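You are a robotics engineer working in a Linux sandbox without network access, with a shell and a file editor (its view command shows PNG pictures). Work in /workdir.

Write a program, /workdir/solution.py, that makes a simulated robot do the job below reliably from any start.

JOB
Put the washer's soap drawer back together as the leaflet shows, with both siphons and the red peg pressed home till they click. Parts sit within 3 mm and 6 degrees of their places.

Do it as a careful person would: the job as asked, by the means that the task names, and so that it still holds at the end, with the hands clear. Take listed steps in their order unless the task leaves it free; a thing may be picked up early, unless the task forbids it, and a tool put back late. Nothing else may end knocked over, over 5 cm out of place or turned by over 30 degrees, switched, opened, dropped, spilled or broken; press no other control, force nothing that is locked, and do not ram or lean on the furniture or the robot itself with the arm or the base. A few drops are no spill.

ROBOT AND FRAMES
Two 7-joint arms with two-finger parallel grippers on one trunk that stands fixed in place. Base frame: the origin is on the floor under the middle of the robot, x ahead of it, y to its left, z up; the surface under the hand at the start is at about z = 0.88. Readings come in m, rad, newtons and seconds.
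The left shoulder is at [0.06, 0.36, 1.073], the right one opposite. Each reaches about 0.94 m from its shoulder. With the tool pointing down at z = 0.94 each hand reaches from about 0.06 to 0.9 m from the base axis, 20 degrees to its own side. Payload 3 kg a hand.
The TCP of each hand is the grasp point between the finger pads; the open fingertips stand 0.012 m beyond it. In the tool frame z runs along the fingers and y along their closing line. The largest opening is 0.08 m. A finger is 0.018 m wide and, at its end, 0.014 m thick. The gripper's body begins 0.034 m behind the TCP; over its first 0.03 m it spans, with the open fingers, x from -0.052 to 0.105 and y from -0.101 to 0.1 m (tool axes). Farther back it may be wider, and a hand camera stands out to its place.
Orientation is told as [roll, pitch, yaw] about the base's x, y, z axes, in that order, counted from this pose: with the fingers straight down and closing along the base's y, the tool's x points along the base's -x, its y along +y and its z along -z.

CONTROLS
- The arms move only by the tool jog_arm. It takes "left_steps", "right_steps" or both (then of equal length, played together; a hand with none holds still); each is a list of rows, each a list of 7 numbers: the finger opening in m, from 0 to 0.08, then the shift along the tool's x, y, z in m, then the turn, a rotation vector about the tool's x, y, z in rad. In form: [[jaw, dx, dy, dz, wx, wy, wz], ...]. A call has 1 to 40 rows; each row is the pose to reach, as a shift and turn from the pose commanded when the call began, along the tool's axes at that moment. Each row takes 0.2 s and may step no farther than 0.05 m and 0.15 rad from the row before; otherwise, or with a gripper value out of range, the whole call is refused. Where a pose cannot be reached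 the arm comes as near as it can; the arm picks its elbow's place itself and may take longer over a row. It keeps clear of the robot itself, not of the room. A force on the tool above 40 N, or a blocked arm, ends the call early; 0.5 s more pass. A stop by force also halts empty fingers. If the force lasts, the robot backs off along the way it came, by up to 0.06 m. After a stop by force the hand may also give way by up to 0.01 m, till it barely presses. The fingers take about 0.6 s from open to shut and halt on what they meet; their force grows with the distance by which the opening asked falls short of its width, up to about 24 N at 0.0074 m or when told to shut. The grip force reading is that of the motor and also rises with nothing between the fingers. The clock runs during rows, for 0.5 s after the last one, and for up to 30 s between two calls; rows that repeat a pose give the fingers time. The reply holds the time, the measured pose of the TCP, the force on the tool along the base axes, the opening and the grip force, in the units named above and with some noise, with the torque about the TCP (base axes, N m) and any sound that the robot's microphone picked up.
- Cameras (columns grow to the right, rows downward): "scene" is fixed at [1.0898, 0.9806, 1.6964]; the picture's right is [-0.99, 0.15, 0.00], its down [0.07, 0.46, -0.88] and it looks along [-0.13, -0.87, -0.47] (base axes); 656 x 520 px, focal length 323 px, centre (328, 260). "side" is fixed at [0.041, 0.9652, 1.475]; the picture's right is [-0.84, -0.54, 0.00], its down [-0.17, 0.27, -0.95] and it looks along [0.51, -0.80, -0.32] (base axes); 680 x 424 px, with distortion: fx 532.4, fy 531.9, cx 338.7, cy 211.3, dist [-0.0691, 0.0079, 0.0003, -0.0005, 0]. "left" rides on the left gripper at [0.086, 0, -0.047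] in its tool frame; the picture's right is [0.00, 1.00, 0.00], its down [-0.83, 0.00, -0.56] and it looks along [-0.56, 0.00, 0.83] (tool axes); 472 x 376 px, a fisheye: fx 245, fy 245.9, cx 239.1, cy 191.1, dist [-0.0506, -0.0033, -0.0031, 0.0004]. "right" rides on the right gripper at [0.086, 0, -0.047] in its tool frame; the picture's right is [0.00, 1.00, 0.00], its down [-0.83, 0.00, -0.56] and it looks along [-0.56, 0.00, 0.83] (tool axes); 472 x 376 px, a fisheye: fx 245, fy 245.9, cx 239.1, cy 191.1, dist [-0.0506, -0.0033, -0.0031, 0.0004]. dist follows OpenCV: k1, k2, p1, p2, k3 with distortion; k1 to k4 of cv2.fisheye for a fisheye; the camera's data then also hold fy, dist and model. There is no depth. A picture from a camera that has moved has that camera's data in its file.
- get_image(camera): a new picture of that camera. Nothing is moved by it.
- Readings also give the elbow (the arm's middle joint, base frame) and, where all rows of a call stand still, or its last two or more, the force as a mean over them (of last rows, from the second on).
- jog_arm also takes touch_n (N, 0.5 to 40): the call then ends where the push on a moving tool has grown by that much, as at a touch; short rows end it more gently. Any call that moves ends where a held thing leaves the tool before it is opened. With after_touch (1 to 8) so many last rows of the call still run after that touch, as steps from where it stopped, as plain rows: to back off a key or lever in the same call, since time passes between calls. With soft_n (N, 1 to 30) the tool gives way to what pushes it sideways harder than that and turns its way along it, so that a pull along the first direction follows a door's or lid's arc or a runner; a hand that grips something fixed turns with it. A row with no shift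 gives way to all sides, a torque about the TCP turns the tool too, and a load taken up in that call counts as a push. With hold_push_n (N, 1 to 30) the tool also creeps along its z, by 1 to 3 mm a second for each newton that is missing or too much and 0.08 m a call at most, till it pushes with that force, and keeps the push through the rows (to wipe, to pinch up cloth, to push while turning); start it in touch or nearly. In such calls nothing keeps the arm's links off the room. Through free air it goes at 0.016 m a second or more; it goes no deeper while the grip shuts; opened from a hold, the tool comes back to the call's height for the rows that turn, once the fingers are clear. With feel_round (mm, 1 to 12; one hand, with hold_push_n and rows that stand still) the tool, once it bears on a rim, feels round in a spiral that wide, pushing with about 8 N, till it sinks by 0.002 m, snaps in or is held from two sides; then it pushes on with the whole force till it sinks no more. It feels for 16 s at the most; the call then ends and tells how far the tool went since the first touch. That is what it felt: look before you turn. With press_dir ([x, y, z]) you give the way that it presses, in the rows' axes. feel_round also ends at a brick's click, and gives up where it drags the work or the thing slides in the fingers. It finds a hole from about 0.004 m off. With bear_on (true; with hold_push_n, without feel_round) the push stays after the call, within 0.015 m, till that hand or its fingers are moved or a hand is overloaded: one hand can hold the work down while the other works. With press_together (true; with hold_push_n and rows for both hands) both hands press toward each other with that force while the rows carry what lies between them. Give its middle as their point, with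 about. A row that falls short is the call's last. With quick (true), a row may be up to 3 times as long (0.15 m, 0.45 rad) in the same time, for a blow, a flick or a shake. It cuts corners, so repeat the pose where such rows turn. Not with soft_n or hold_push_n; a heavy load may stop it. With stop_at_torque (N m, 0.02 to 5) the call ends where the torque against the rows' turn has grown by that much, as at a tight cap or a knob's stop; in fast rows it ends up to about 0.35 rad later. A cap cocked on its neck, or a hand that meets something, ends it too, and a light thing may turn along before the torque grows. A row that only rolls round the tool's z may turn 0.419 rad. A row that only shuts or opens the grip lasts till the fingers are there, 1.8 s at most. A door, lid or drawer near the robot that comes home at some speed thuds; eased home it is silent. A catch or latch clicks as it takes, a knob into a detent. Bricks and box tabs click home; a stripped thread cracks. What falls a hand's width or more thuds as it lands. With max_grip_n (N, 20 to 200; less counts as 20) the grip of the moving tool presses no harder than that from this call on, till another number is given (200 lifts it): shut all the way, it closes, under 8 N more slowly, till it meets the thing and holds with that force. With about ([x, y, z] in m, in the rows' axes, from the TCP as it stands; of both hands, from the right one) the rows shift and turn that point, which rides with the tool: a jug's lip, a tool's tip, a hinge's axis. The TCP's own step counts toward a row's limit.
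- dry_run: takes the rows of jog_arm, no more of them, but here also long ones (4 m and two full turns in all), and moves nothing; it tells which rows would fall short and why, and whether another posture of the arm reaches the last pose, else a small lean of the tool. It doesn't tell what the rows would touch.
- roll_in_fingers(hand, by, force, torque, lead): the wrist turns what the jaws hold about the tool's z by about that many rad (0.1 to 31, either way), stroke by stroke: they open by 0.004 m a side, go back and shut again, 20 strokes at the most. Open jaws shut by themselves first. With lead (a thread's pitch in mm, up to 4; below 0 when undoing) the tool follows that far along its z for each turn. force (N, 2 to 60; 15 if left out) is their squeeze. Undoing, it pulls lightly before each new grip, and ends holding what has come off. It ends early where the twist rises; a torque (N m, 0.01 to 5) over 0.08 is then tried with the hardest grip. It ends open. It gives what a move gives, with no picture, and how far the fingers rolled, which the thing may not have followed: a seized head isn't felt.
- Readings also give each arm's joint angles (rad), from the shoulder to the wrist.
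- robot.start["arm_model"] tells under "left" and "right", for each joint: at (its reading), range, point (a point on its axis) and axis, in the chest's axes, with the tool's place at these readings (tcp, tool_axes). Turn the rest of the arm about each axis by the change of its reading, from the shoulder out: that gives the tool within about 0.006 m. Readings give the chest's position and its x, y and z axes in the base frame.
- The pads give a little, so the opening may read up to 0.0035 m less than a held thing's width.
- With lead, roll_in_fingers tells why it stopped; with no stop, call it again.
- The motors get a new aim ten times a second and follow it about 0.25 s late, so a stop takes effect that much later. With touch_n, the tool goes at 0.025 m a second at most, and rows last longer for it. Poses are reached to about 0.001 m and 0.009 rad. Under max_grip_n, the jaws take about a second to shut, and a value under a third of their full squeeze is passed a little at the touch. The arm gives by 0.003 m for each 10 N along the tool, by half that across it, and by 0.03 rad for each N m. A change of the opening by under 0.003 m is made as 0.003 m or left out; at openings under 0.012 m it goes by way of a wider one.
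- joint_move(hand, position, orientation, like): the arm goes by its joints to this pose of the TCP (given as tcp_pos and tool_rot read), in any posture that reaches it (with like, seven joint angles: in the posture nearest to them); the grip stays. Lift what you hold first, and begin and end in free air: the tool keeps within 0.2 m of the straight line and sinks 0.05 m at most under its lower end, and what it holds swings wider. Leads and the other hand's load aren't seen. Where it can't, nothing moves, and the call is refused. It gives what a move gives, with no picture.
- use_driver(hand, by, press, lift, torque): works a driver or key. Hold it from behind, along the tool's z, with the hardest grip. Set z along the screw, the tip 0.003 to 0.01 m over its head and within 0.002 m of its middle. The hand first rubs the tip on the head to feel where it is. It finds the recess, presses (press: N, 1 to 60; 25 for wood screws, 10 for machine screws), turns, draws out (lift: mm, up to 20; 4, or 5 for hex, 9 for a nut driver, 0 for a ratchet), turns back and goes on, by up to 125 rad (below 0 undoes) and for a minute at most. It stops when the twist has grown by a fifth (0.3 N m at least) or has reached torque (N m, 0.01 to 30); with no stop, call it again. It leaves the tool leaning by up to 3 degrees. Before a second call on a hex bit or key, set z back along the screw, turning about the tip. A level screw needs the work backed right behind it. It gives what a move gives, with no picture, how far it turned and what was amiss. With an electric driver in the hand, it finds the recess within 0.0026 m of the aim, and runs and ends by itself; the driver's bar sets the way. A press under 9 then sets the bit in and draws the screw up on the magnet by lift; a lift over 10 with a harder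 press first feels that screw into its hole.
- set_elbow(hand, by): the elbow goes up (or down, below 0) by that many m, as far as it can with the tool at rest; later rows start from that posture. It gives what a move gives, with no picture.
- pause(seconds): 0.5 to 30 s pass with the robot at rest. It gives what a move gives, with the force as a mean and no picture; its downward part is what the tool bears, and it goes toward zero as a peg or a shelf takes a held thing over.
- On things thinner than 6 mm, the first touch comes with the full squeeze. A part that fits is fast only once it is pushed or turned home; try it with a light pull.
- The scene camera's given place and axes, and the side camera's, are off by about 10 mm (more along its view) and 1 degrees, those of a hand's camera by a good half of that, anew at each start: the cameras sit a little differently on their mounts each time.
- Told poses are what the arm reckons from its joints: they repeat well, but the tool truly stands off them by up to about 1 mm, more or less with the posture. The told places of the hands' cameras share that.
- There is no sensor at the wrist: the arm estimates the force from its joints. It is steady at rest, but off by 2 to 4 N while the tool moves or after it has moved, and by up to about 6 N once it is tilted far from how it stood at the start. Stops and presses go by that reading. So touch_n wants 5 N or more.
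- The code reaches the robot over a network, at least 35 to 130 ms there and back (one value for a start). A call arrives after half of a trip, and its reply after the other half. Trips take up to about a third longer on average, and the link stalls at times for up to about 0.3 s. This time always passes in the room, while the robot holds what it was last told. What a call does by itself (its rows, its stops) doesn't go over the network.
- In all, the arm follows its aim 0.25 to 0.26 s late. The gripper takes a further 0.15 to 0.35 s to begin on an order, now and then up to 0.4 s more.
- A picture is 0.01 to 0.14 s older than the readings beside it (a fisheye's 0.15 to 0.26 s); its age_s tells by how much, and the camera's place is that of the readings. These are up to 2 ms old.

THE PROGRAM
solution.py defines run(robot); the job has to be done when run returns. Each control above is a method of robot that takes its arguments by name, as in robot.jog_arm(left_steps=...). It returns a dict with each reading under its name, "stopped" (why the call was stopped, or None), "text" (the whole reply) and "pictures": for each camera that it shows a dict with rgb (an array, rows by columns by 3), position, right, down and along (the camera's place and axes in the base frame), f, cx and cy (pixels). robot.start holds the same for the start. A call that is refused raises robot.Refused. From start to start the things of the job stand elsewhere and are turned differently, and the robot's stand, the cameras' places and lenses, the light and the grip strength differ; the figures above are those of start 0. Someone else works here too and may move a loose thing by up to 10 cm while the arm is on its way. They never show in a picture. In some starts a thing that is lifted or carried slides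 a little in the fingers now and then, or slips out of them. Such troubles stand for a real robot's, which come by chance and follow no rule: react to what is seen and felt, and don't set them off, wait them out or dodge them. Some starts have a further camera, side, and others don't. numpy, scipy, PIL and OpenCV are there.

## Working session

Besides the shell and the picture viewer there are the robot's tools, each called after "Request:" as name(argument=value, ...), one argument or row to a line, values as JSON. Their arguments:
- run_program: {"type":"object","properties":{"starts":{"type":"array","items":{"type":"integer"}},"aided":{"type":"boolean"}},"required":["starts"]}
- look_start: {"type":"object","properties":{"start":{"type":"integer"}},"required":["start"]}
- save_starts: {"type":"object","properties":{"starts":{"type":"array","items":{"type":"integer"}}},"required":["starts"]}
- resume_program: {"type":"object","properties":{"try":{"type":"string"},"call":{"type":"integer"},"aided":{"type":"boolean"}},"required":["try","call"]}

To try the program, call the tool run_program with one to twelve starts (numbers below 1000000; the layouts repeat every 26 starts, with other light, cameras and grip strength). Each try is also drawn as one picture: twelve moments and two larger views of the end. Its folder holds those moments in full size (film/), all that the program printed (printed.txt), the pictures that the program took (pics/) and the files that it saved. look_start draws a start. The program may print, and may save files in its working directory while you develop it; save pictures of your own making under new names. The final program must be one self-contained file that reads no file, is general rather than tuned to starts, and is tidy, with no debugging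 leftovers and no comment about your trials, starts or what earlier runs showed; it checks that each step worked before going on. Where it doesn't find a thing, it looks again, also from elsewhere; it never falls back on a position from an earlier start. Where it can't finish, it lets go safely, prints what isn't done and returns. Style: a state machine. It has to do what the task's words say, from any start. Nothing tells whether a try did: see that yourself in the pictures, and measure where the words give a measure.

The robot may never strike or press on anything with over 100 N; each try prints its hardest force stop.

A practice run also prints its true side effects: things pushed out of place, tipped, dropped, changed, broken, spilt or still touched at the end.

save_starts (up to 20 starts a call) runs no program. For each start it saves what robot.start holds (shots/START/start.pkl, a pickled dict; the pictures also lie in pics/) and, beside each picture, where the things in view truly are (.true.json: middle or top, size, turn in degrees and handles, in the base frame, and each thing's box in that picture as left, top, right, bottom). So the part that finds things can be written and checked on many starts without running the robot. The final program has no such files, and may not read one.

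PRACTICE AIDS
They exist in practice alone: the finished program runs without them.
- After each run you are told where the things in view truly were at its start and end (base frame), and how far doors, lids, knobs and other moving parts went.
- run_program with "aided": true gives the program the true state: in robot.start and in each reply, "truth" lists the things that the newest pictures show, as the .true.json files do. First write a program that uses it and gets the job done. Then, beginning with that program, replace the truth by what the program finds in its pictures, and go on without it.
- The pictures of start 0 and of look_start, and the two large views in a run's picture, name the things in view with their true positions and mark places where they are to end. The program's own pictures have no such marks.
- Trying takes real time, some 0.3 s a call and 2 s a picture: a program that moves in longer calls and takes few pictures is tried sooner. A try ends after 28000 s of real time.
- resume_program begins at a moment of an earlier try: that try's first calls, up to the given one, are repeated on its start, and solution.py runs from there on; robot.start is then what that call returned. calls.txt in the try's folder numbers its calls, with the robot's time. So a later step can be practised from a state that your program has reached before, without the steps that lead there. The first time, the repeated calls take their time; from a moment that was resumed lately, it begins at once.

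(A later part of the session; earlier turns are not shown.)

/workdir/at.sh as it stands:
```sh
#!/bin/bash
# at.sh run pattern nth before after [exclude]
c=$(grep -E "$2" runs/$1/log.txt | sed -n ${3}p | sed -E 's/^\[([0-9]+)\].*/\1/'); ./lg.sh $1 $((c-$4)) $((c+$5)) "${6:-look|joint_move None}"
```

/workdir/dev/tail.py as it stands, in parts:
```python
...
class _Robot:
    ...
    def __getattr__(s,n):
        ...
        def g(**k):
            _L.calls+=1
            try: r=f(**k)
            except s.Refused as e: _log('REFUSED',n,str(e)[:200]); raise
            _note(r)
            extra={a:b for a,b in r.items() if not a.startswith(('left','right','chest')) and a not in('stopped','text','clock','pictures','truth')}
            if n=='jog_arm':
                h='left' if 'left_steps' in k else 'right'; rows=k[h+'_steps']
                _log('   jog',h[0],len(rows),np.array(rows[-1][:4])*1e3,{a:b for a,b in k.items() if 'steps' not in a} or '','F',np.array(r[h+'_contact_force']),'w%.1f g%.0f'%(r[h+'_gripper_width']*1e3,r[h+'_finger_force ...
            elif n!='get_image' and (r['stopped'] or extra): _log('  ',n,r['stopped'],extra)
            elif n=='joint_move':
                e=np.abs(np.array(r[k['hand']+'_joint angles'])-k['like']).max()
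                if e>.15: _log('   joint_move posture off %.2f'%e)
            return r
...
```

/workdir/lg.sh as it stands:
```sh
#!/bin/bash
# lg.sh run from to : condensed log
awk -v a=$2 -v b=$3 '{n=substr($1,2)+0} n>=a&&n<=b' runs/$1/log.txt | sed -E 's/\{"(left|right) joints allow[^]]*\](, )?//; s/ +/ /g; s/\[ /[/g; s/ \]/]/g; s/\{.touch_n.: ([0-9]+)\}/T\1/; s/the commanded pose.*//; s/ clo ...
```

Request:
run_program(
  starts=[1,2,3,7,13,16],
  aided=true,
)

```text
start 1: the program ran to its end; ended at 2265 s after 1245 calls; force stops 1, the hardest at 53 N; side effects: none; picture: runs/013_start1/film.png
truly, at the start (base frame, m): divider middle [0.605, 0.21, 0.919], turned -90.0 degrees; divider middle [0.605, 0.15, 0.919], turned -90.0 degrees; liquid gate middle [0.685, 0.21, 0.919], turned -90.0 degrees; fluff sieve middle [0.685, 0.15, 0.919], turned -90.0 degrees; softener cover middle [0.765, -0.155, 0.902], turned -90.0 degrees; measuring beaker middle [0.659, -0.31, 0.916], turned -46.0 degrees; drawer front middle [0.746, -0.231, 0.921], turned 77.0 degrees; softener siphon middle [0.688, 0.295, 0.889], turned -46.0 degrees; bleach siphon middle [0.662, 0.124, 0.898], turned -124.0 degrees; release peg middle [0.77, 0.04, 0.906], turned -90.0 degrees; wringer top roller middle [0.68, 0.47, 1.079], turned to -0.0 degrees (shut 0.0, open 360.0); wringer crank middle [0.696, 0.47, 1.025], turned to 0.0 degrees (shut 0.0, open 360.0); crank washer crank middle [0.6, -0.41, 1.099], turned to -0.0 degrees (shut 0.0, open 360.0); dispenser body middle [0.655, -0.042, 0.912], turned -90.0 degrees; drawer board middle [0.68, -0.05, 0.891], turned -90.0 degrees
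truly, at the end (base frame, m): divider middle [0.565, -0.039, 0.93], turned -91.0 degrees; divider middle [0.505, 0.003, 0.919], turned -91.0 degrees; liquid gate middle [0.566, 0.021, 0.93], turned 89.0 degrees; fluff sieve middle [0.567, 0.081, 0.93], turned 89.0 degrees; softener cover middle [0.49, 0.039, 0.917], turned 89.0 degrees; measuring beaker middle [0.687, -0.128, 0.916], turned 161.0 degrees; drawer front middle [0.655, -0.177, 0.921], turned -90.0 degrees; softener siphon middle [0.509, 0.078, 0.91], turned -44.0 degrees; bleach siphon middle [0.506, -0.057, 0.91], turned -179.0 degrees; release peg middle [0.537, 0.128, 0.931], turned -164.0 degrees; crank washer crank middle [0.6, -0.41, 1.099], turned to -0.0 degrees (shut 0.0, open 360.0); wringer top roller middle [0.68, 0.47, 1.079], turned to -0.0 degrees (shut 0.0, open 360.0); wringer crank middle [0.696, 0.47, 1.025], turned to 0.0 degrees (shut 0.0, open 360.0)
truly, parts that move: wringer top roller turns from 0 (shut) to 360 (open) degrees: -0 at the start, -0 to -0 on the way, -0 at the end; wringer crank turns from 0 (shut) to 360 (open) degrees: 0 at the start, 0 to 0 on the way, 0 at the end; crank washer crank turns from 0 (shut) to 360 (open) degrees: -0 at the start, -0 to -0 on the way, -0 at the end
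liquid gate: the left hand did not get through: stopped in row 6 (left hand): the held thing left the tool; the commanded pose is now the measured one
release peg: the right arm did not get through: stopped (right hand): the force on the tool passed its limit at 53 N (the readings are from after the stop); the commanded pose is now the measured one
release peg: the right arm did not get through: stopped (right hand): the held thing left the tool; the commanded pose is now the measured one
release peg: it has slipped out of the fingers
liquid gate: there is no room for a hand to take it
Not done: liquid gate, release peg
calls 1245 pics 246 clock 2265 cpu 453 wall 3212

start 2: the program ran to its end; ended at 1675 s after 980 calls; force stops 0; side effects: none; picture: runs/013_start2/film.png
truly, at the start (base frame, m): divider middle [0.605, 0.26, 0.919], turned -90.0 degrees; divider middle [0.605, 0.2, 0.919], turned -90.0 degrees; liquid gate middle [0.685, 0.26, 0.919], turned -90.0 degrees; fluff sieve middle [0.685, 0.2, 0.919], turned -90.0 degrees; softener cover middle [0.765, -0.105, 0.902], turned -90.0 degrees; measuring beaker middle [0.732, -0.199, 0.916], turned 178.0 degrees; drawer front middle [0.735, -0.253, 0.921], turned -90.0 degrees; softener siphon middle [0.537, 0.033, 0.895], turned -168.0 degrees; bleach siphon middle [0.765, -0.012, 0.898], turned 65.0 degrees; release peg middle [0.77, 0.09, 0.906], turned -90.0 degrees; crank washer crank middle [0.6, -0.36, 1.099], turned to -0.0 degrees (shut 0.0, open 360.0); wringer top roller middle [0.68, 0.52, 1.079], turned to -0.0 degrees (shut 0.0, open 360.0); wringer crank middle [0.696, 0.52, 1.025], turned to 0.0 degrees (shut 0.0, open 360.0); dispenser body middle [0.655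, 0.008, 0.912], turned -90.0 degrees; drawer board middle [0.68, 0.0, 0.891], turned -90.0 degrees; drawer leaflet middle [0.94, -0.007, 1.023], turned -92.0 degrees
truly, at the end (base frame, m): divider middle [0.625, 0.0, 0.923], turned -90.0 degrees; divider middle [0.686, -0.04, 0.923], turned -90.0 degrees; liquid gate middle [0.687, 0.019, 0.923], turned -90.0 degrees; fluff sieve middle [0.687, 0.08, 0.923], turned -90.0 degrees; softener cover middle [0.626, 0.077, 0.94], turned 90.0 degrees; measuring beaker middle [0.687, -0.079, 0.92], turned -114.0 degrees; drawer front middle [0.655, -0.128, 0.921], turned -90.0 degrees; softener siphon middle [0.625, 0.075, 0.913], turned 155.0 degrees; bleach siphon middle [0.624, -0.06, 0.913], turned -154.0 degrees; release peg middle [0.656, 0.124, 0.924], turned 170.0 degrees; crank washer crank middle [0.6, -0.36, 1.099], turned to -0.0 degrees (shut 0.0, open 360.0); wringer top roller middle [0.68, 0.52, 1.079], turned to -0.0 degrees (shut 0.0, open 360.0); wringer crank middle [0.696, 0.52, 1.025], turned to 0.0 degrees (shut 0.0, open 360.0); crank washer middle [0.6, -0.573, 1.0], turned 90.0 degrees; crank washer paddle middle [0.6, -0.58, 0.932], turned to -0.0 degrees (shut 0.0, open 360.0)
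truly, parts that move: crank washer crank turns from 0 (shut) to 360 (open) degrees: -0 at the start, -0 to -0 on the way, -0 at the end; wringer top roller turns from 0 (shut) to 360 (open) degrees: -0 at the start, -0 to -0 on the way, -0 at the end; wringer crank turns from 0 (shut) to 360 (open) degrees: 0 at the start, 0 to 0 on the way, 0 at the end; crank washer paddle turns from 0 (shut) to 360 (open) degrees: -0 at the start, -0 to -0 on the way, -0 at the end
softener cover: it does not lie as it seemed to
The drawer is together.
calls 980 pics 183 clock 1675 cpu 296 wall 2524

start 3: the program ran to its end; ended at 1698 s after 1003 calls; force stops 0; side effects: none; picture: runs/013_start3/film.png
truly, at the start (base frame, m): divider middle [0.605, 0.26, 0.919], turned -90.0 degrees; divider middle [0.605, 0.2, 0.919], turned -90.0 degrees; liquid gate middle [0.685, 0.26, 0.919], turned -90.0 degrees; fluff sieve middle [0.685, 0.2, 0.919], turned -90.0 degrees; softener cover middle [0.719, -0.179, 0.902], turned 125.0 degrees; measuring beaker middle [0.639, -0.183, 0.916], turned 6.0 degrees; drawer front middle [0.668, -0.345, 0.893], turned -109.0 degrees; softener siphon middle [0.727, 0.347, 0.889], turned 140.0 degrees; bleach siphon middle [0.787, -0.122, 0.898], turned -112.0 degrees; release peg middle [0.77, 0.09, 0.906], turned -90.0 degrees; crank washer crank middle [0.6, -0.36, 1.099], turned to -0.0 degrees (shut 0.0, open 360.0); wringer top roller middle [0.68, 0.52, 1.079], turned to -0.0 degrees (shut 0.0, open 360.0); wringer crank middle [0.696, 0.52, 1.025], turned to 0.0 degrees (shut 0.0, open 360.0); dispenser body middle [0.655, 0.008, 0.912], turned -90.0 degrees; drawer board middle [0.68, 0.0, 0.891], turned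 -90.0 degrees
truly, at the end (base frame, m): divider middle [0.686, -0.041, 0.923], turned -90.0 degrees; divider middle [0.625, -0.001, 0.923], turned -90.0 degrees; liquid gate middle [0.686, 0.019, 0.923], turned -90.0 degrees; fluff sieve middle [0.687, 0.079, 0.923], turned -90.0 degrees; softener cover middle [0.625, 0.076, 0.94], turned 90.0 degrees; measuring beaker middle [0.687, -0.079, 0.92], turned -95.0 degrees; drawer front middle [0.655, -0.128, 0.921], turned -90.0 degrees; softener siphon middle [0.625, 0.074, 0.913], turned 139.0 degrees; bleach siphon middle [0.625, -0.061, 0.913], turned 27.0 degrees; release peg middle [0.656, 0.124, 0.924], turned 170.0 degrees; crank washer crank middle [0.6, -0.36, 1.099], turned to -0.0 degrees (shut 0.0, open 360.0); wringer top roller middle [0.68, 0.52, 1.079], turned to -0.0 degrees (shut 0.0, open 360.0); wringer crank middle [0.696, 0.52, 1.025], turned to 0.0 degrees (shut 0.0, open 360.0); crank washer middle [0.6, -0.573, 1.0], turned 90.0 degrees; crank washer paddle middle [0.6, -0.58, 0.932], turned to -0.0 degrees (shut 0.0, open 360.0)
truly, parts that move: crank washer crank turns from 0 (shut) to 360 (open) degrees: -0 at the start, -0 to -0 on the way, -0 at the end; wringer top roller turns from 0 (shut) to 360 (open) degrees: -0 at the start, -0 to -0 on the way, -0 at the end; wringer crank turns from 0 (shut) to 360 (open) degrees: 0 at the start, 0 to 0 on the way, 0 at the end; island cupboard drawer slides from 0 (shut) to 420 (open) mm: 0 at the start, 0 to 0 on the way, 0 at the end; crank washer paddle turns from 0 (shut) to 360 (open) degrees: -0 at the start, -0 to -0 on the way, -0 at the end
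measuring beaker: it does not go into its place
The drawer is together.
calls 1003 pics 179 clock 1698 cpu 296 wall 2537

start 7: the program ran to its end; ended at 2373 s after 1521 calls; force stops 0; side effects: none; picture: runs/013_start7/film.png
truly, at the start (base frame, m): divider middle [0.655, 0.21, 0.919], turned -90.0 degrees; divider middle [0.655, 0.15, 0.919], turned -90.0 degrees; liquid gate middle [0.735, 0.21, 0.919], turned -90.0 degrees; fluff sieve middle [0.735, 0.15, 0.919], turned -90.0 degrees; softener cover middle [0.817, -0.094, 0.902], turned 177.0 degrees; measuring beaker middle [0.655, -0.265, 0.916], turned -90.0 degrees; drawer front middle [0.717, -0.286, 0.921], turned 168.0 degrees; softener siphon middle [0.713, 0.117, 0.898], turned 95.0 degrees; bleach siphon middle [0.73, 0.245, 0.898], turned -175.0 degrees; release peg middle [0.82, 0.04, 0.906], turned -90.0 degrees; crank washer crank middle [0.65, -0.41, 1.099], turned to -0.0 degrees (shut 0.0, open 360.0); wringer top roller middle [0.73, 0.47, 1.079], turned to -0.0 degrees (shut 0.0, open 360.0); wringer crank middle [0.745, 0.47, 1.025], turned to 0.0 degrees (shut 0.0, open 360.0); dispenser body middle [0.705, -0.042, 0.912], turned -90.0 degrees; drawer board middle [0.73, -0.05, 0.891], turned -90.0 degrees
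truly, at the end (base frame, m): divider middle [0.737, -0.09, 0.923], turned 90.0 degrees; divider middle [0.675, -0.05, 0.923], turned -90.0 degrees; liquid gate middle [0.737, -0.03, 0.923], turned 90.0 degrees; fluff sieve middle [0.737, 0.03, 0.923], turned -90.0 degrees; softener cover middle [0.675, 0.028, 0.94], turned 90.0 degrees; measuring beaker middle [0.737, -0.128, 0.92], turned 90.0 degrees; drawer front middle [0.494, 0.005, 0.89], turned -109.0 degrees; softener siphon middle [0.675, 0.025, 0.913], turned -24.0 degrees; bleach siphon middle [0.675, -0.11, 0.913], turned 134.0 degrees; release peg middle [0.706, 0.075, 0.925], turned 127.0 degrees; crank washer crank middle [0.65, -0.41, 1.099], turned to -0.0 degrees (shut 0.0, open 360.0); wringer top roller middle [0.73, 0.47, 1.079], turned to -0.0 degrees (shut 0.0, open 360.0); wringer crank middle [0.745, 0.47, 1.025], turned to 0.0 degrees (shut 0.0, open 360.0)
truly, parts that move: crank washer crank turns from 0 (shut) to 360 (open) degrees: -0 at the start, -0 to -0 on the way, -0 at the end; wringer top roller turns from 0 (shut) to 360 (open) degrees: -0 at the start, -0 to -0 on the way, -0 at the end; wringer crank turns from 0 (shut) to 360 (open) degrees: 0 at the start, 0 to 0 on the way, 0 at the end
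measuring beaker: the right hand did not get through: out of reach
measuring beaker: it does not go into its place
drawer front: it does not go into its place
drawer front: it does not go into its place
drawer front: it does not go into its place
Not done: drawer front
calls 1521 pics 251 clock 2372 cpu 360 wall 3616

start 13: the program ran to its end; ended at 1972 s after 1306 calls; force stops 1, the hardest at 40 N; side effects: none; picture: runs/013_start13/film.png
truly, at the start (base frame, m): divider middle [0.605, 0.26, 0.919], turned -90.0 degrees; divider middle [0.605, 0.2, 0.919], turned -90.0 degrees; liquid gate middle [0.685, 0.26, 0.919], turned -90.0 degrees; fluff sieve middle [0.685, 0.2, 0.919], turned -90.0 degrees; softener cover middle [0.765, -0.105, 0.902], turned -90.0 degrees; measuring beaker middle [0.773, -0.188, 0.916], turned 101.0 degrees; drawer front middle [0.667, -0.225, 0.921], turned -164.0 degrees; softener siphon middle [0.778, -0.009, 0.898], turned 8.0 degrees; bleach siphon middle [0.77, 0.2, 0.908], turned -90.0 degrees; release peg middle [0.77, 0.09, 0.906], turned -90.0 degrees; crank washer crank middle [0.6, -0.36, 1.099], turned to -0.0 degrees (shut 0.0, open 360.0); wringer top roller middle [0.68, 0.52, 1.079], turned to -0.0 degrees (shut 0.0, open 360.0); dispenser body middle [0.655, 0.008, 0.912], turned -90.0 degrees; wringer crank middle [0.696, 0.52, 1.025], turned to 0.0 degrees (shut 0.0, open 360.0); drawer board middle [0.68, 0.0, 0.891], turned -90.0 degrees
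truly, at the end (base frame, m): divider middle [0.686, -0.041, 0.923], turned -89.0 degrees; divider middle [0.625, -0.001, 0.923], turned -89.0 degrees; liquid gate middle [0.687, 0.019, 0.923], turned -90.0 degrees; fluff sieve middle [0.687, 0.079, 0.923], turned -90.0 degrees; softener cover middle [0.625, 0.077, 0.94], turned -90.0 degrees; measuring beaker middle [0.686, -0.079, 0.92], turned -90.0 degrees; drawer front middle [0.453, -0.004, 0.89], turned 87.0 degrees; softener siphon middle [0.625, 0.074, 0.913], turned 67.0 degrees; bleach siphon middle [0.625, -0.061, 0.913], turned -55.0 degrees; release peg middle [0.655, 0.124, 0.925], turned -136.0 degrees; crank washer crank middle [0.6, -0.36, 1.099], turned to -0.0 degrees (shut 0.0, open 360.0); wringer top roller middle [0.68, 0.52, 1.079], turned to -0.0 degrees (shut 0.0, open 360.0); wringer crank middle [0.696, 0.52, 1.025], turned to 0.0 degrees (shut 0.0, open 360.0); crank washer middle [0.6, -0.573, 1.0], turned 90.0 degrees; crank washer paddle middle [0.6, -0.58, 0.932], turned to -0.0 degrees (shut 0.0, open 360.0)
truly, parts that move: crank washer crank turns from 0 (shut) to 360 (open) degrees: -0 at the start, -0 to -0 on the way, -0 at the end; wringer top roller turns from 0 (shut) to 360 (open) degrees: -0 at the start, -0 to -0 on the way, -0 at the end; wringer crank turns from 0 (shut) to 360 (open) degrees: 0 at the start, 0 to 0 on the way, 0 at the end; crank washer paddle turns from 0 (shut) to 360 (open) degrees: -0 at the start, -0 to -0 on the way, -0 at the end
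measuring beaker: the right hand did not get through: out of reach
measuring beaker: the right hand did not get through: out of reach
drawer front: it does not go into its place
drawer front: it does not go into its place
drawer front: it does not go into its place
Not done: drawer front
calls 1306 pics 218 clock 1972 cpu 295 wall 2923

start 16: the program ran to its end; ended at 2162 s after 1182 calls; force stops 0; side effects: none; picture: runs/013_start16/film.png
truly, at the start (base frame, m): divider middle [0.655, 0.11, 0.919], turned -90.0 degrees; divider middle [0.655, 0.05, 0.919], turned -90.0 degrees; liquid gate middle [0.735, 0.11, 0.919], turned -90.0 degrees; fluff sieve middle [0.735, 0.05, 0.919], turned -90.0 degrees; softener cover middle [0.815, -0.255, 0.902], turned -90.0 degrees; measuring beaker middle [0.821, -0.502, 0.9], turned 178.0 degrees; drawer front middle [0.68, -0.394, 0.921], turned -5.0 degrees; softener siphon middle [0.701, 0.143, 0.898], turned 84.0 degrees; bleach siphon middle [0.82, -0.201, 0.898], turned -170.0 degrees; release peg middle [0.82, -0.06, 0.906], turned -90.0 degrees; crank washer crank middle [0.65, -0.51, 1.099], turned to -0.0 degrees (shut 0.0, open 360.0); dispenser body middle [0.705, -0.142, 0.912], turned -90.0 degrees; wringer top roller middle [0.73, 0.37, 1.079], turned to -0.0 degrees (shut 0.0, open 360.0); drawer board middle [0.73, -0.15, 0.891], turned -90.0 degrees; wringer crank middle [0.745, 0.37, 1.025], turned to 0.0 degrees (shut 0.0, open 360.0)
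truly, at the end (base frame, m): divider middle [0.735, -0.191, 0.923], turned -90.0 degrees; divider middle [0.674, -0.151, 0.923], turned -90.0 degrees; liquid gate middle [0.736, -0.131, 0.923], turned -90.0 degrees; fluff sieve middle [0.736, -0.071, 0.923], turned 90.0 degrees; softener cover middle [0.674, -0.073, 0.94], turned -90.0 degrees; measuring beaker middle [0.736, -0.229, 0.92], turned 89.0 degrees; drawer front middle [0.705, -0.278, 0.921], turned -90.0 degrees; softener siphon middle [0.674, -0.076, 0.913], turned 151.0 degrees; bleach siphon middle [0.674, -0.211, 0.913], turned 82.0 degrees; release peg middle [0.706, -0.026, 0.925], turned -2.0 degrees; crank washer crank middle [0.65, -0.51, 1.099], turned to -0.0 degrees (shut 0.0, open 360.0); wringer top roller middle [0.73, 0.37, 1.079], turned to -0.0 degrees (shut 0.0, open 360.0); wringer crank middle [0.745, 0.37, 1.025], turned to 0.0 degrees (shut 0.0, open 360.0)
truly, parts that move: crank washer crank turns from 0 (shut) to 360 (open) degrees: -0 at the start, -0 to -0 on the way, -0 at the end; wringer top roller turns from 0 (shut) to 360 (open) degrees: -0 at the start, -0 to -0 on the way, -0 at the end; wringer crank turns from 0 (shut) to 360 (open) degrees: 0 at the start, 0 to 0 on the way, 0 at the end; crank washer paddle turns from 0 (shut) to 360 (open) degrees: -0 at the start, -0 to -0 on the way, -0 at the end
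softener siphon: it does not lie as it seemed to
softener siphon: it does not lie as it seemed to
bleach siphon: the fingers met something on the way in
bleach siphon: the fingers met something on the way in
drawer front: the right arm did not get through: stopped (right hand): the held thing left the tool; the commanded pose is now the measured one
The drawer is together.
calls 1182 pics 218 clock 2162 cpu 411 wall 3218
```

```bash
cd /workdir && grep -nE "STATE|SETBACK" runs/013_start1/log.txt | sed -E 's/ clock.*//; s/^[0-9]+://' | tr '\n' ';' | sed 's/STATE //g' | cut -c1-4500
```

```text
[0] find_drawer ;[10] calibrate ;[47] survey ;[71] choose ;[71] inspect softener siphon;[81] pick softener siphon;[97] hold softener siphon;[99] hand_over softener siphon;[123] hold softener siphon;[133] hand_over softener siphon;[155] hold softener siphon;[159] hand_over softener siphon;[180] hold softener siphon;[187] insert softener siphon;[202] release softener siphon;[207] press softener siphon;[228] verify softener siphon;[228] choose softener siphon;[228] inspect bleach siphon;[237] pick bleach siphon;[252] hold bleach siphon;[252] put_down bleach siphon;[258] choose bleach siphon;[258] inspect bleach siphon;[270] pick bleach siphon;[286] hold bleach siphon;[288] hand_over bleach siphon;[310] hold bleach siphon;[315] insert bleach siphon;[332] release bleach siphon;[337] press bleach siphon;[356] verify bleach siphon;[356] choose bleach siphon;[356] inspect first divider;[368] pick first divider;[383] hold first divider;[386] insert first divider;[402] release first divider;[405] verify first divider;[416] choose first divider;[416] inspect second divider;[427] pick second divider;[441] hold second divider;[445] insert second divider;[461] release second divider;[465] verify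 second divider;[475] choose second divider;[475] inspect fluff sieve;[487] pick fluff sieve;[502] hold fluff sieve;[506] insert fluff sieve;[521] release fluff sieve;[525] verify fluff sieve;[535] choose fluff sieve;[535] inspect liquid gate;[541] pick liquid gate;[555] SETBACK the left hand did not get through: stopped in row 6 (left hand): the held thing left the tool; the commanded pose is now the measured one;[555] recover liquid gate;[557] choose liquid gate;[557] inspect liquid gate;[567] pick liquid gate;[582] hold liquid gate;[586] insert liquid gate;[601] release liquid gate;[605] verify liquid gate;[613] choose liquid gate;[613] inspect measuring beaker;[621] pick measuring beaker;[636] hold measuring beaker;[641] insert measuring beaker;[687] release measuring beaker;[690] verify measuring beaker;[702] choose measuring beaker;[702] inspect softener cover;[709] pick softener cover;[723] hold softener cover;[727] insert softener cover;[743] release softener cover;[746] verify softener cover;[758] choose softener cover;[758] inspect release peg;[765] pick release peg;[780] hold release peg;[782] hand_over release peg;[803] hold release peg;[810] insert release peg;[853] hold release peg;[863] hand_over release peg;[866] SETBACK the right arm did not get through: stopped (right hand): the force on the tool passed its limit at 53 N (the readings are from after the stop); the commanded pose is now the measured one;[866] recover release peg;[866] hold release peg;[874] hand_over release peg;[875] SETBACK the right arm did not get through: stopped (right hand): the held thing left the tool; the commanded pose is now the measured one;[875] recover release peg;[875] hold release peg;[877] SETBACK it has slipped out of the fingers;[877] recover release peg;[879] choose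 release peg;[879] inspect release peg;[890] survey release peg;[975] choose release peg;[975] inspect drawer front;[983] pick drawer front;[999] hold drawer front;[1004] insert drawer front;[1019] release drawer front;[1023] verify drawer front;[1034] choose drawer front;[1034] check_all ;[1044] choose ;[1044] inspect liquid gate;[1076] survey liquid gate;[1163] choose liquid gate;[1163] inspect liquid gate;[1170] pick liquid gate;[1170] SETBACK there is no room for a hand to take it;[1170] recover liquid gate;[1170] choose liquid gate;[1170] check_all ;[1180] choose ;[1180] inspect measuring beaker;[1186] pick measuring beaker;[1200] hold measuring beaker;[1203] insert measuring beaker;[1219] release measuring beaker;[1222] verify measuring beaker;[1233] choose measuring beaker;[1233] check_all ;[1243] finish ;
```

View /workdir/runs/013_start1/film.png

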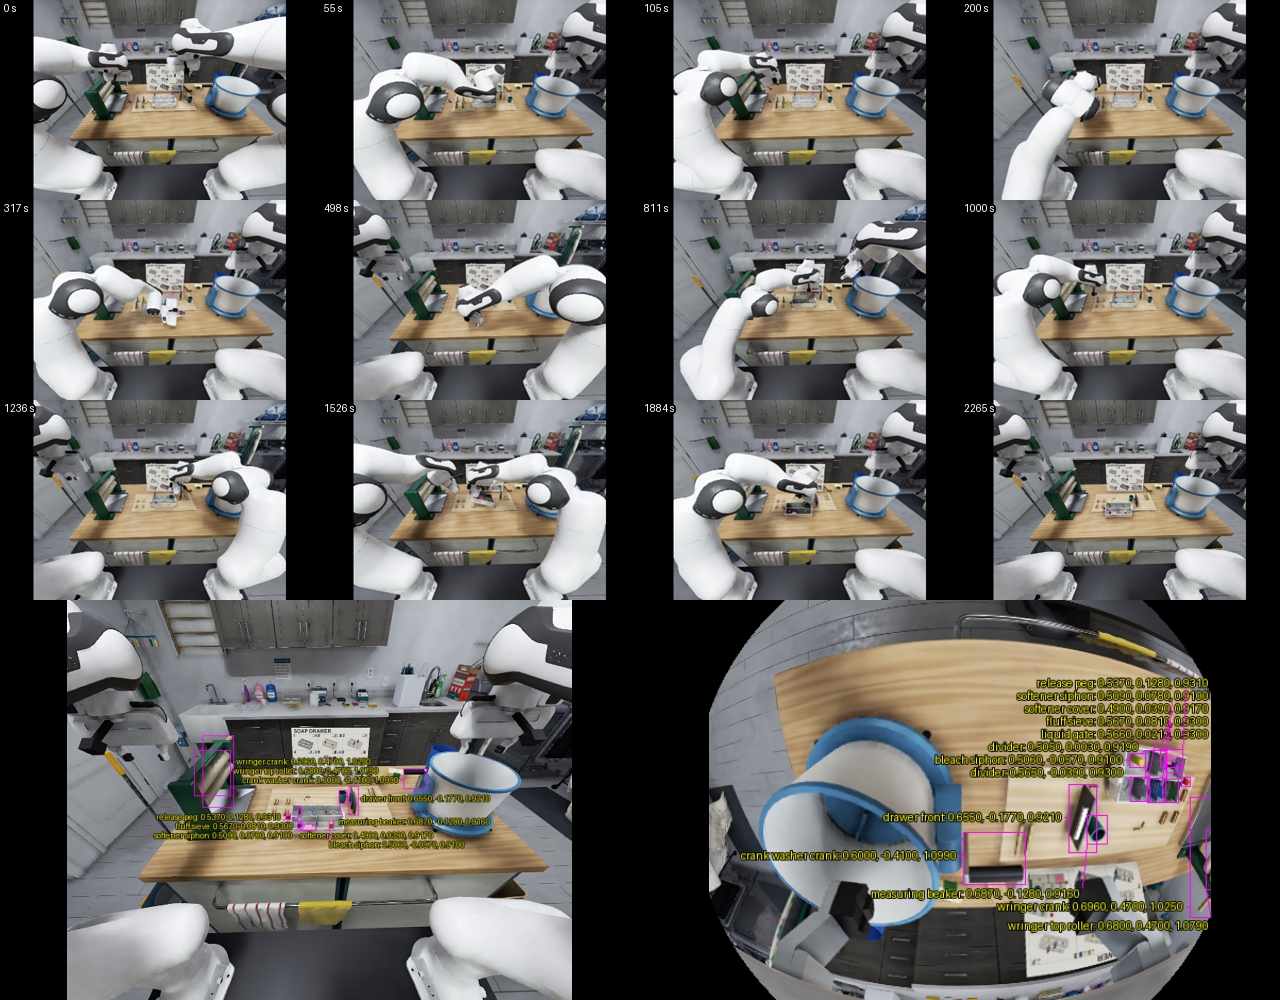

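```bash
cd /workdir && ./lg.sh 013_start1 800 878 "joint_move None" | cut -c1-190
```

```text
[800] pause None {'head pan, tilt': [-0.007, 0.684]}
[801] jog l 1 [15 0 0 0] {'max_grip_n': 26} F [1.7 0.8 3.3] w15.6 g0 z174.7 {'head pan, tilt': [-0.007, 0.684]}
[802] pause None {'head pan, tilt': [-0.007, 0.684]}
[803] jog l 14 [15 0 0 -55] T8 F [1.3 0.7 2.2] w15.6 g0 z165.0 {'head pan, tilt': [-0.007, 0.684]}
[803] STATE hold release peg
[804] pause None {'head pan, tilt': [-0.007, 0.684]}
[805] look r n323 s0.82 drift [0.9 -1.1 -0.6] dr [-0.3 0.4 -0.3]
[805] hold merit 1.94 1 shift [-0.1 0.5 -0.3] [0.5 0.2 -0.1] bore 0 err [-1.1 -0.5 1.1] tilt 80/80
[808] place_plans 1 r c0.4 lean16 w18 at[-0.2 0.5 29.6] t0
[810] STATE insert release peg
[810] watch_plans 43 l c3.0 lean31 t2
[813] pause None {'head pan, tilt': [-0.007, 0.684]}
[814] look r n124 s0.83 drift [-0.4 0 -1.1] dr [-0.3 0.4 -0.3]
[815] pause None {'head pan, tilt': [-0.007, 0.684]}
[816] look l n364 s0.72 drift [-0.1 0.8 -0.8] dr [-0.3 0.4 -0.3]
[816] hold merit 1.65 2 shift [0.8 -0.6 1.4] [0.2 0.3 -0] bore 0 err [0.1 0.5 1.2] tilt 0/1
[817] jog r 7 [0 9.5 0.5 33.6] T8 F [-0.3 1 1.3] w17.1 g24 z83.0 {'head pan, tilt': [-0.007, 0.684]}
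[818] pause None {'head pan, tilt': [-0.007, 0.684]}
[819] look r n108 s0.79 drift [0.1 0 -1.1] dr [-0.3 0.4 -0.3]
[820] pause None {'head pan, tilt': [-0.007, 0.684]}
[821] look l n195 s0.76 drift [-0.2 0.7 -0.5] dr [-0.3 0.4 -0.3]
[821] hold merit 1.67 2 shift [-0.3 -0.1 0.1] [-0.1 -0.1 0] bore 0 err [-0.4 -0.5 0.6] tilt 0/0
[822] jog r 8 [0 4.1 0.1 17.9] T8 F [-1 0.1 1.2] w17.1 g25 z64.2 {'head pan, tilt': [-0.007, 0.684]}
[823] jog r 1 [0 0.2 -0.1 1.3] T8 F [0 1.4 0.5] w17.1 g26 z63.1 {'head pan, tilt': [-0.007, 0.684]}
[824] jog r 1 [0 1 -0.2 1.5] T8 F [-1 1.1 1] w17.1 g25 z61.0 {'head pan, tilt': [-0.007, 0.684]}
[825] jog r 6 [0 2.9 -0.1 8.2] T8 F [-1.7 1 2.2] w17.1 g25 z56.5 TOUCH@6; 
[826] jog r 4 [0 -2.5 0.1 -9] F [0.5 -0.2 -1.8] w17.1 g25 z65.0 {'head pan, tilt': [-0.007, 0.684]}
[827] jog r 4 [0 -5.1 0.2 -17.1] T8 F [-1.2 -0.1 -1.7] w17.1 g25 z83.9 {'head pan, tilt': [-0.007, 0.684]}
[828] pause None {'head pan, tilt': [-0.007, 0.684]}
[829] look r n108 s0.11 drift [0.1 0 -1.1] dr [-0.3 0.4 -0.3]
[830] pause None {'head pan, tilt': [-0.007, 0.684]}
[831] look l n189 s0.51 drift [-0.2 0.7 -0.5] dr [-0.3 0.4 -0.3]
[831] hold merit 1.45 2 shift [-0.9 -0.4 0.1] [-0.3 2.4 0.1] bore 0 err [1 0.2 1.2] tilt 3/0
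[832] jog r 8 [0 6.4 0.6 17.9] T8 F [-2.7 -0.2 5] w17.1 g25 z68.0 {'head pan, tilt': [-0.007, 0.684]}
[833] jog r 3 [0 1.6 -0.1 5.2] T8 F [-4 -0.1 9.9] w17.1 g25 z65.1 {'head pan, tilt': [-0.007, 0.684]}
[834] jog r 2 [0 1.1 0 3.8] T8 F [-5.7 -0.8 14.7] w17.1 g25 z64.1 {'head pan, tilt': [-0.007, 0.684]}
[835] jog r 8 [0 3.6 0.1 11.5] T8 F [-1.1 -1.4 -1.2] w17.1 g25 z61.2 TOUCH@6; 
[836] jog r 2 [0 -1.4 0 -4.2] F [-1.1 1.3 -1.5] w17.1 g25 z66.8 {'head pan, tilt': [-0.007, 0.684]}
[837] jog r 1 [0 1.2 -0.9 0.9] F [-1.4 0.8 -1.3] w17.1 g25 z65.4 {'head pan, tilt': [-0.007, 0.684]}
[838] jog r 1 [0 -1.4 0.9 1.3] T8 F [-0.7 -0.6 -1.6] w17.1 g25 z64.2 {'head pan, tilt': [-0.007, 0.684]}
[839] jog r 1 [0 0.3 -0.3 1.6] T8 F [-0.5 0.3 -1.4] w17.1 g25 z63.3 {'head pan, tilt': [-0.007, 0.684]}
[840] jog r 1 [0 1 -0.1 2] T8 F [-1.3 2.1 -1.5] w17.1 g25 z60.8 {'head pan, tilt': [-0.007, 0.684]}
[841] jog r 6 [0 3 -0.5 8.2] T8 F [-1.2 1.1 -1.7] w17.1 g24 z60.6 TOUCH@4; 
[842] jog r 2 [0 -1.5 0 -4.8] F [-1.3 -0.4 -1.6] w17.1 g25 z65.2 {'head pan, tilt': [-0.007, 0.684]}
[843] jog r 1 [0 1.3 1.8 0.2] T8 F [-0.5 2.3 -1] w17.1 g25 z65.2 {'head pan, tilt': [-0.007, 0.684]}
[844] jog r 2 [0 1.3 -0.1 2.3] T8 F [-1.1 1.3 -0.5] w17.1 g25 z62.3 {'head pan, tilt': [-0.007, 0.684]}
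[845] jog r 1 [0 0 0.2 1.3] T8 F [-0.9 1.1 -1.1] w17.1 g25 z61.4 {'head pan, tilt': [-0.007, 0.684]}
[846] jog r 7 [0 2.6 -0.1 8.9] T8 F [-0.8 0.6 -1.7] w17.1 g26 z60.9 TOUCH@6; 
[847] jog r 2 [0 -1.5 0 -4.5] F [-0.7 -1 -2] w17.1 g25 z65.7 {'head pan, tilt': [-0.007, 0.684]}
[848] jog r 4 [0 -5.3 -1 -16] T8 F [-0.4 -1.1 -3.4] w17.1 g25 z82.8 {'head pan, tilt': [-0.007, 0.684]}
[849] pause None {'head pan, tilt': [-0.007, 0.684]}
[850] look r n99 s0.21 drift [0.1 0 -1.1] dr [-0.3 0.4 -0.3]
[851] pause None {'head pan, tilt': [-0.007, 0.684]}
[852] look l n201 s0.40 drift [-0.2 0.7 -0.5] dr [-0.3 0.4 -0.3]
[852] hold merit 1.24 2 shift [-3.6 0.5 0.6] [-0.2 11.6 0] bore 0 err [0.3 0.4 1.9] tilt 12/4
[853] jog r 15 [0 -18.3 0.5 -57.1] T15 F [-0.8 1.4 -2.1] w17.1 g25 z142.4 {'head pan, tilt': [-0.007, 0.684]}
[853] STATE hold release peg
[854] pause None {'head pan, tilt': [-0.007, 0.684]}
[855] look r n126 s0.06 drift [0 0 -1.1] dr [-0.3 0.4 -0.3]
[855] hold merit 1.38 1 shift [-2.5 0.3 1.4] [0.2 10 -0.1] bore 0 err [-0.6 -0.6 -0] tilt 22/18
[855] watch_plans 66 l c2.8 lean41 t2
[858] pause None {'head pan, tilt': [-0.007, 0.684]}
[859] look r n122 s0.05 drift [0 0 -1.1] dr [-0.3 0.4 -0.3]
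[860] pause None {'head pan, tilt': [-0.007, 0.684]}
[861] look l n165 s0.38 drift [0 0 0] dr [-0.3 0.4 -0.3]
[861] hold merit 1.39 2 shift [-3.1 0.1 1.2] [0 4.6 0] bore 0 err [-0.7 1.6 -0.4] tilt 27/19
[863] place_plans 0 t0
[863] go 0 None t0
[863] STATE hand_over release peg
[864] jog l 1 [19 0 0 0] {'max_grip_n': 26} F [0.8 -0.3 1.6] w18.6 g0 z410.8 {'head pan, tilt': [-0.007, 0.684]}
[865] pause None {'head pan, tilt': [-0.007, 0.684]}
[866] joint_move stopped (right hand): the force on the tool passed its limit at 53 N (the readings are from after the stop); 
[866] SETBACK the right arm did not get through: stopped (right hand): the force on the tool passed its limit at 53 N (the readings are from after the stop); 
[866] STATE recover release peg
[866] STATE hold release peg
[867] pause None {'head pan, tilt': [-0.007, 0.684], 'stops so far': '1, the hardest at 53 N'}
[868] look r n128 s0.02 drift [0 0 0] dr [-0.3 0.4 -0.3]
[868] hold merit 1.30 1 shift [6.5 0.3 10.5] [0.3 -109.8 0.1] bore 0 err [-3 3.1 9.3] tilt 88/29
[868] watch_plans 78 l c2.4 lean33 t2
[870] pause None {'head pan, tilt': [-0.007, 0.684], 'stops so far': '1, the hardest at 53 N'}
[871] look r n113 s0.02 drift [0 0 0] dr [-0.3 0.4 -0.3]
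[872] pause None {'head pan, tilt': [-0.007, 0.684], 'stops so far': '1, the hardest at 53 N'}
[873] look l n164 s0.21 drift [0 0 0] dr [-0.3 0.4 -0.3]
[873] hold merit 1.33 2 shift [-8.3 -0.5 8.7] [-0.2 104.5 -0] bore 0 err [-0.6 1.8 -0.1] tilt 18/29
[874] place_plans 0 t0
[874] go 0 None t0
[874] STATE hand_over release peg
[875] joint_move stopped (right hand): the held thing left the tool; 
[875] SETBACK the right arm did not get through: stopped (right hand): the held thing left the tool; 
[875] STATE recover release peg
[875] STATE hold release peg
[876] pause None {'head pan, tilt': [-0.007, 0.684], 'stops so far': '1, the hardest at 53 N'}
[877] look r n212 s0.11 drift [0 0 0] dr [-0.3 0.4 -0.3]
[877] SETBACK it has slipped out of the fingers
[877] STATE recover release peg
[878] jog r 1 [30 0 0 0] {'max_grip_n': 26} F [-1.9 -0.1 0.9] w30.0 g0 z155.3 {'head pan, tilt': [-0.007, 0.684], 'stops so far': '1, the hardest at 53 N'}
```

```bash
cd /workdir && sed -i "s/| grep -vE \"\${4:-^\$}\"/| sed -E \"s\/ ?\\\\{.head pan[^]]*\\\\](, )?\\\\}?\/\/\" | grep -vE \"pause None\$|joint_move None\$\" | grep -vE \"\${4:-^\$}\"/" lg.sh && cat lg.sh | tail -1 | cut -c380-; sed -i "s/a not in('stopped','text','clock','pictures','truth')/a not in('stopped','text','clock','pictures','truth','head pan, tilt','stops so far')/" dev/tail.py; for s in 2 3 7 13 16; do echo == $s; ./at.sh 013_start$s "STATE release release peg" 1 1 0 "look|STATE"; ./at.sh 013_start$s "STATE press release peg" 1 -5 22 "look|STATE" | grep -B1 snap; done; ./at.sh 013_start7 "STATE inspect drawer front" 1 0 62 "look"
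```

```text
OUCH@\1/; s/\{.stops so far[^}]*\}//' | sed -E "s/ ?\{.head pan[^]]*\](, )?\}?//" | grep -vE "pause None$|joint_move None$" | grep -vE "${4:-^$}" | cut -c1-170
== 2
[840] jog r 1 [0 -0.1 -0.2 1.3] T8 F [-0.5 1 0.2] w17.2 g21 z61.3
[841] jog r 7 [0 0.1 0.1 9.9] T8 F [-2.2 2.7 6.5] w17.2 g20 z53.8
== 3
[791] jog r 1 [0 0.1 0.1 2.2] T8 F [-0.6 1.1 -2] w17.0 g25 z64.4 
[792] jog r 6 [0 0.1 -0.2 8.8] T8 F [-0.8 1.7 0.3] w17.0 g24 z59.0 TOUCH@6; 
== 7
[1139] jog r 6 [0 3 0.4 8.2] T8 F [-1.5 -0.7 6] w17.2 g23 z56.4 
[1140] jog r 3 [0 1.1 -0.3 3.8] T8 F [-4.1 -1 7.7] w17.2 g24 z54.1 
== 13
[912] jog r 6 [0 0.1 -0.4 8.3] T8 F [-1.4 0.2 5.9] w17.0 g28 z57.6'stops so far': '1, the hardest at 40 N'}
[913] jog r 3 [0 0.3 0 3.4] T8 F [-4.2 -1 8.5] w17.0 g28 z55.7'stops so far': '1, the hardest at 40 N'}
== 16
[983] jog l 7 [0 -0.5 -0.2 9.4] T8 F [-2.1 1.3 7.4] w17.0 g25 z55.5 
[984] jog l 3 [0 -0.1 -0.1 3.9] T8 F [-1.8 2.8 10.5] w17.0 g24 z53.1 
[1166] jog l 4 [0 -0.6 -0.2 -18.8] F [-0.1 -1.6 -3.5] w0.0 g31 z117.6 
[1166] STATE verify release peg
[1166] STATE choose release peg
[1166] STATE inspect drawer front
[1169] jog r 1 [80 0 0 0] {'max_grip_n': 26} F [0.2 0 1.6] w80.1 g0 z411.1 
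[1178] search drawer front merit 1.55 bore 0 err [0.6 -0.2 0] tilt 1/0 t1
[1178] STATE pick drawer front
[1178] pick_plans 35 r c1.6 lean1 w7 at[3.5 -25 67] t1
[1179] jog r 1 [23 0 0 0] {'max_grip_n': 26} F [2 1 -0.6] w23.0 g0 z149.4 
[1184] confirm True [0.5 -0.2 -1.4] [-0.2 -0.4 0.3] bore 0 err [0.4 -0.1 -1.4] tilt 1/0
[1185] jog r 8 [23 0.7 -0.6 37.6] T8 F [0.7 0.8 0.4] w23.0 g0 z84.4 
[1187] confirm True [-1.1 -1.2 0.1] [0 1.2 0.1] bore 0 err [1.1 1 -1.4] tilt 0/0
[1188] jog r 2 [23 -2.1 1.1 2.5] T8 F [-0.1 1.1 -0.8] w23.0 g0 z82.3 
[1189] jog r 9 [23 0.2 0.2 16.1] T8 F [-0.8 1.2 0.8] w23.0 g0 z66.3 
[1190] jog r 1 [0 0 0 0] {'max_grip_n': 26} F [0.1 0.8 2.1] w6.5 g35 z66.7 
[1192] jog r 6 [0 0 0 -16] T20 F [-0.4 0.5 -1.7] w6.5 g34 z81.8 
[1193] jog r 6 [0 -0.2 0.1 -44] F [1.5 1.9 -1.7] w6.5 g34 z125.5 
[1193] STATE hold drawer front
[1195] hold merit 1.88 1 shift [0.7 -0.4 0.6] [0.1 -0.3 -0.1] bore 0 err [1.2 1.4 -2.4] tilt 0/0
[1195] place_plans 1 r c0.1 lean0 w7 at[3.9 -25.4 68.1] t0
[1196] STATE insert drawer front
[1196] watch_plans 7 l c1.7 lean70 t1
[1202] hold merit 1.56 2 shift [2.2 -0.8 -1.6] [-1.9 -0.4 0.2] bore 0 err [0.9 -0.1 -0.1] tilt 2/0
[1203] jog r 8 [0 -2.2 -0.1 36.2] T8 F [0.3 -0.2 0.6] w6.5 g35 z119.8 
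[1207] hold merit 1.67 2 shift [-0.3 -0.2 0.6] [-1 0.4 0.1] bore 0 err [0.5 -0.9 -0.2] tilt 1/2
[1208] jog r 1 [0 0.7 0.6 1.8] T8 F [-0.3 0.6 -1.3] w6.5 g35 z118.1 
[1209] jog r 1 [0 -0.8 0.2 2] T8 F [0.9 0.7 -0.4] w6.5 g35 z115.7 
[1210] jog r 1 [0 0.7 0.3 1.1] T8 F [0.3 0.1 -0.6] w6.5 g34 z114.3 
[1211] jog r 33 [0 -0.2 1.9 48.6] T8 F [2.2 0.9 1.2] w6.5 g34 z112.5 TOUCH@6; 
[1212] jog r 3 [0 0 -0.3 -6.6] F [0.8 1.3 -0.5] w6.5 g34 z119.0 
[1213] jog r 1 [0 -0.4 -0.5 -1.1] T8 F [0.4 1.6 0.2] w6.5 g35 z120.0 
[1217] hold merit 1.64 2 shift [-0.2 0.5 0.1] [-0.5 0.1 -0.4] bore 0 err [0.8 -0.8 -0.3] tilt 1/3
[1218] jog r 1 [0 0.4 0.4 1.7] T8 F [0.5 0.2 -1.1] w6.5 g35 z117.9 
[1219] jog r 1 [0 0 -0.1 1.6] T8 F [0.3 0.4 -0.6] w6.5 g35 z116.5 
[1220] jog r 1 [0 -0.2 -0.3 1.7] T8 F [1.1 0.4 -0.8] w6.5 g34 z114.8 
[1221] jog r 33 [0 0.4 3.2 48.9] T8 F [0.3 -0.2 0.4] w6.5 g35 z112.5 TOUCH@6; 
[1222] jog r 3 [0 0 -0.3 -6.8] F [-0.9 2.3 -1.4] w6.5 g34 z118.9 
[1223] jog r 1 [0 0.4 -0.2 0.6] T8 F [0.2 1.7 0.1] w6.5 g34 z119.1 
[1224] jog r 2 [0 -0.8 -0.1 2.8] T8 F [0.7 1.5 -0.8] w6.5 g35 z115.1 
[1225] jog r 1 [0 0.3 0.5 0.3] T8 F [0.2 1.2 -0.3] w6.5 g35 z115.1 
[1226] jog r 33 [0 -0.2 2.9 49.2] T8 F [0.3 2.3 0.9] w6.5 g35 z112.3 TOUCH@7; 
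[1227] jog r 3 [0 0 -0.4 -7] F [-0.5 0.5 -1.5] w6.5 g36 z119.5 
[1228] jog r 1 [0 0 1.2 1.1] T8 F [0.4 0.5 -0.6] w6.5 g35 z118.2 ./at.sh: line 3: c--5: arithmetic syntax error in expression (error token is "5")
./at.sh: line 3: c--5: arithmetic syntax error in expression (error token is "5")
./at.sh: line 3: c--5: arithmetic syntax error in expression (error token is "5")
./at.sh: line 3: c--5: arithmetic syntax error in expression (error token is "5")
./at.sh: line 3: c--5: arithmetic syntax error in expression (error token is "5")
```

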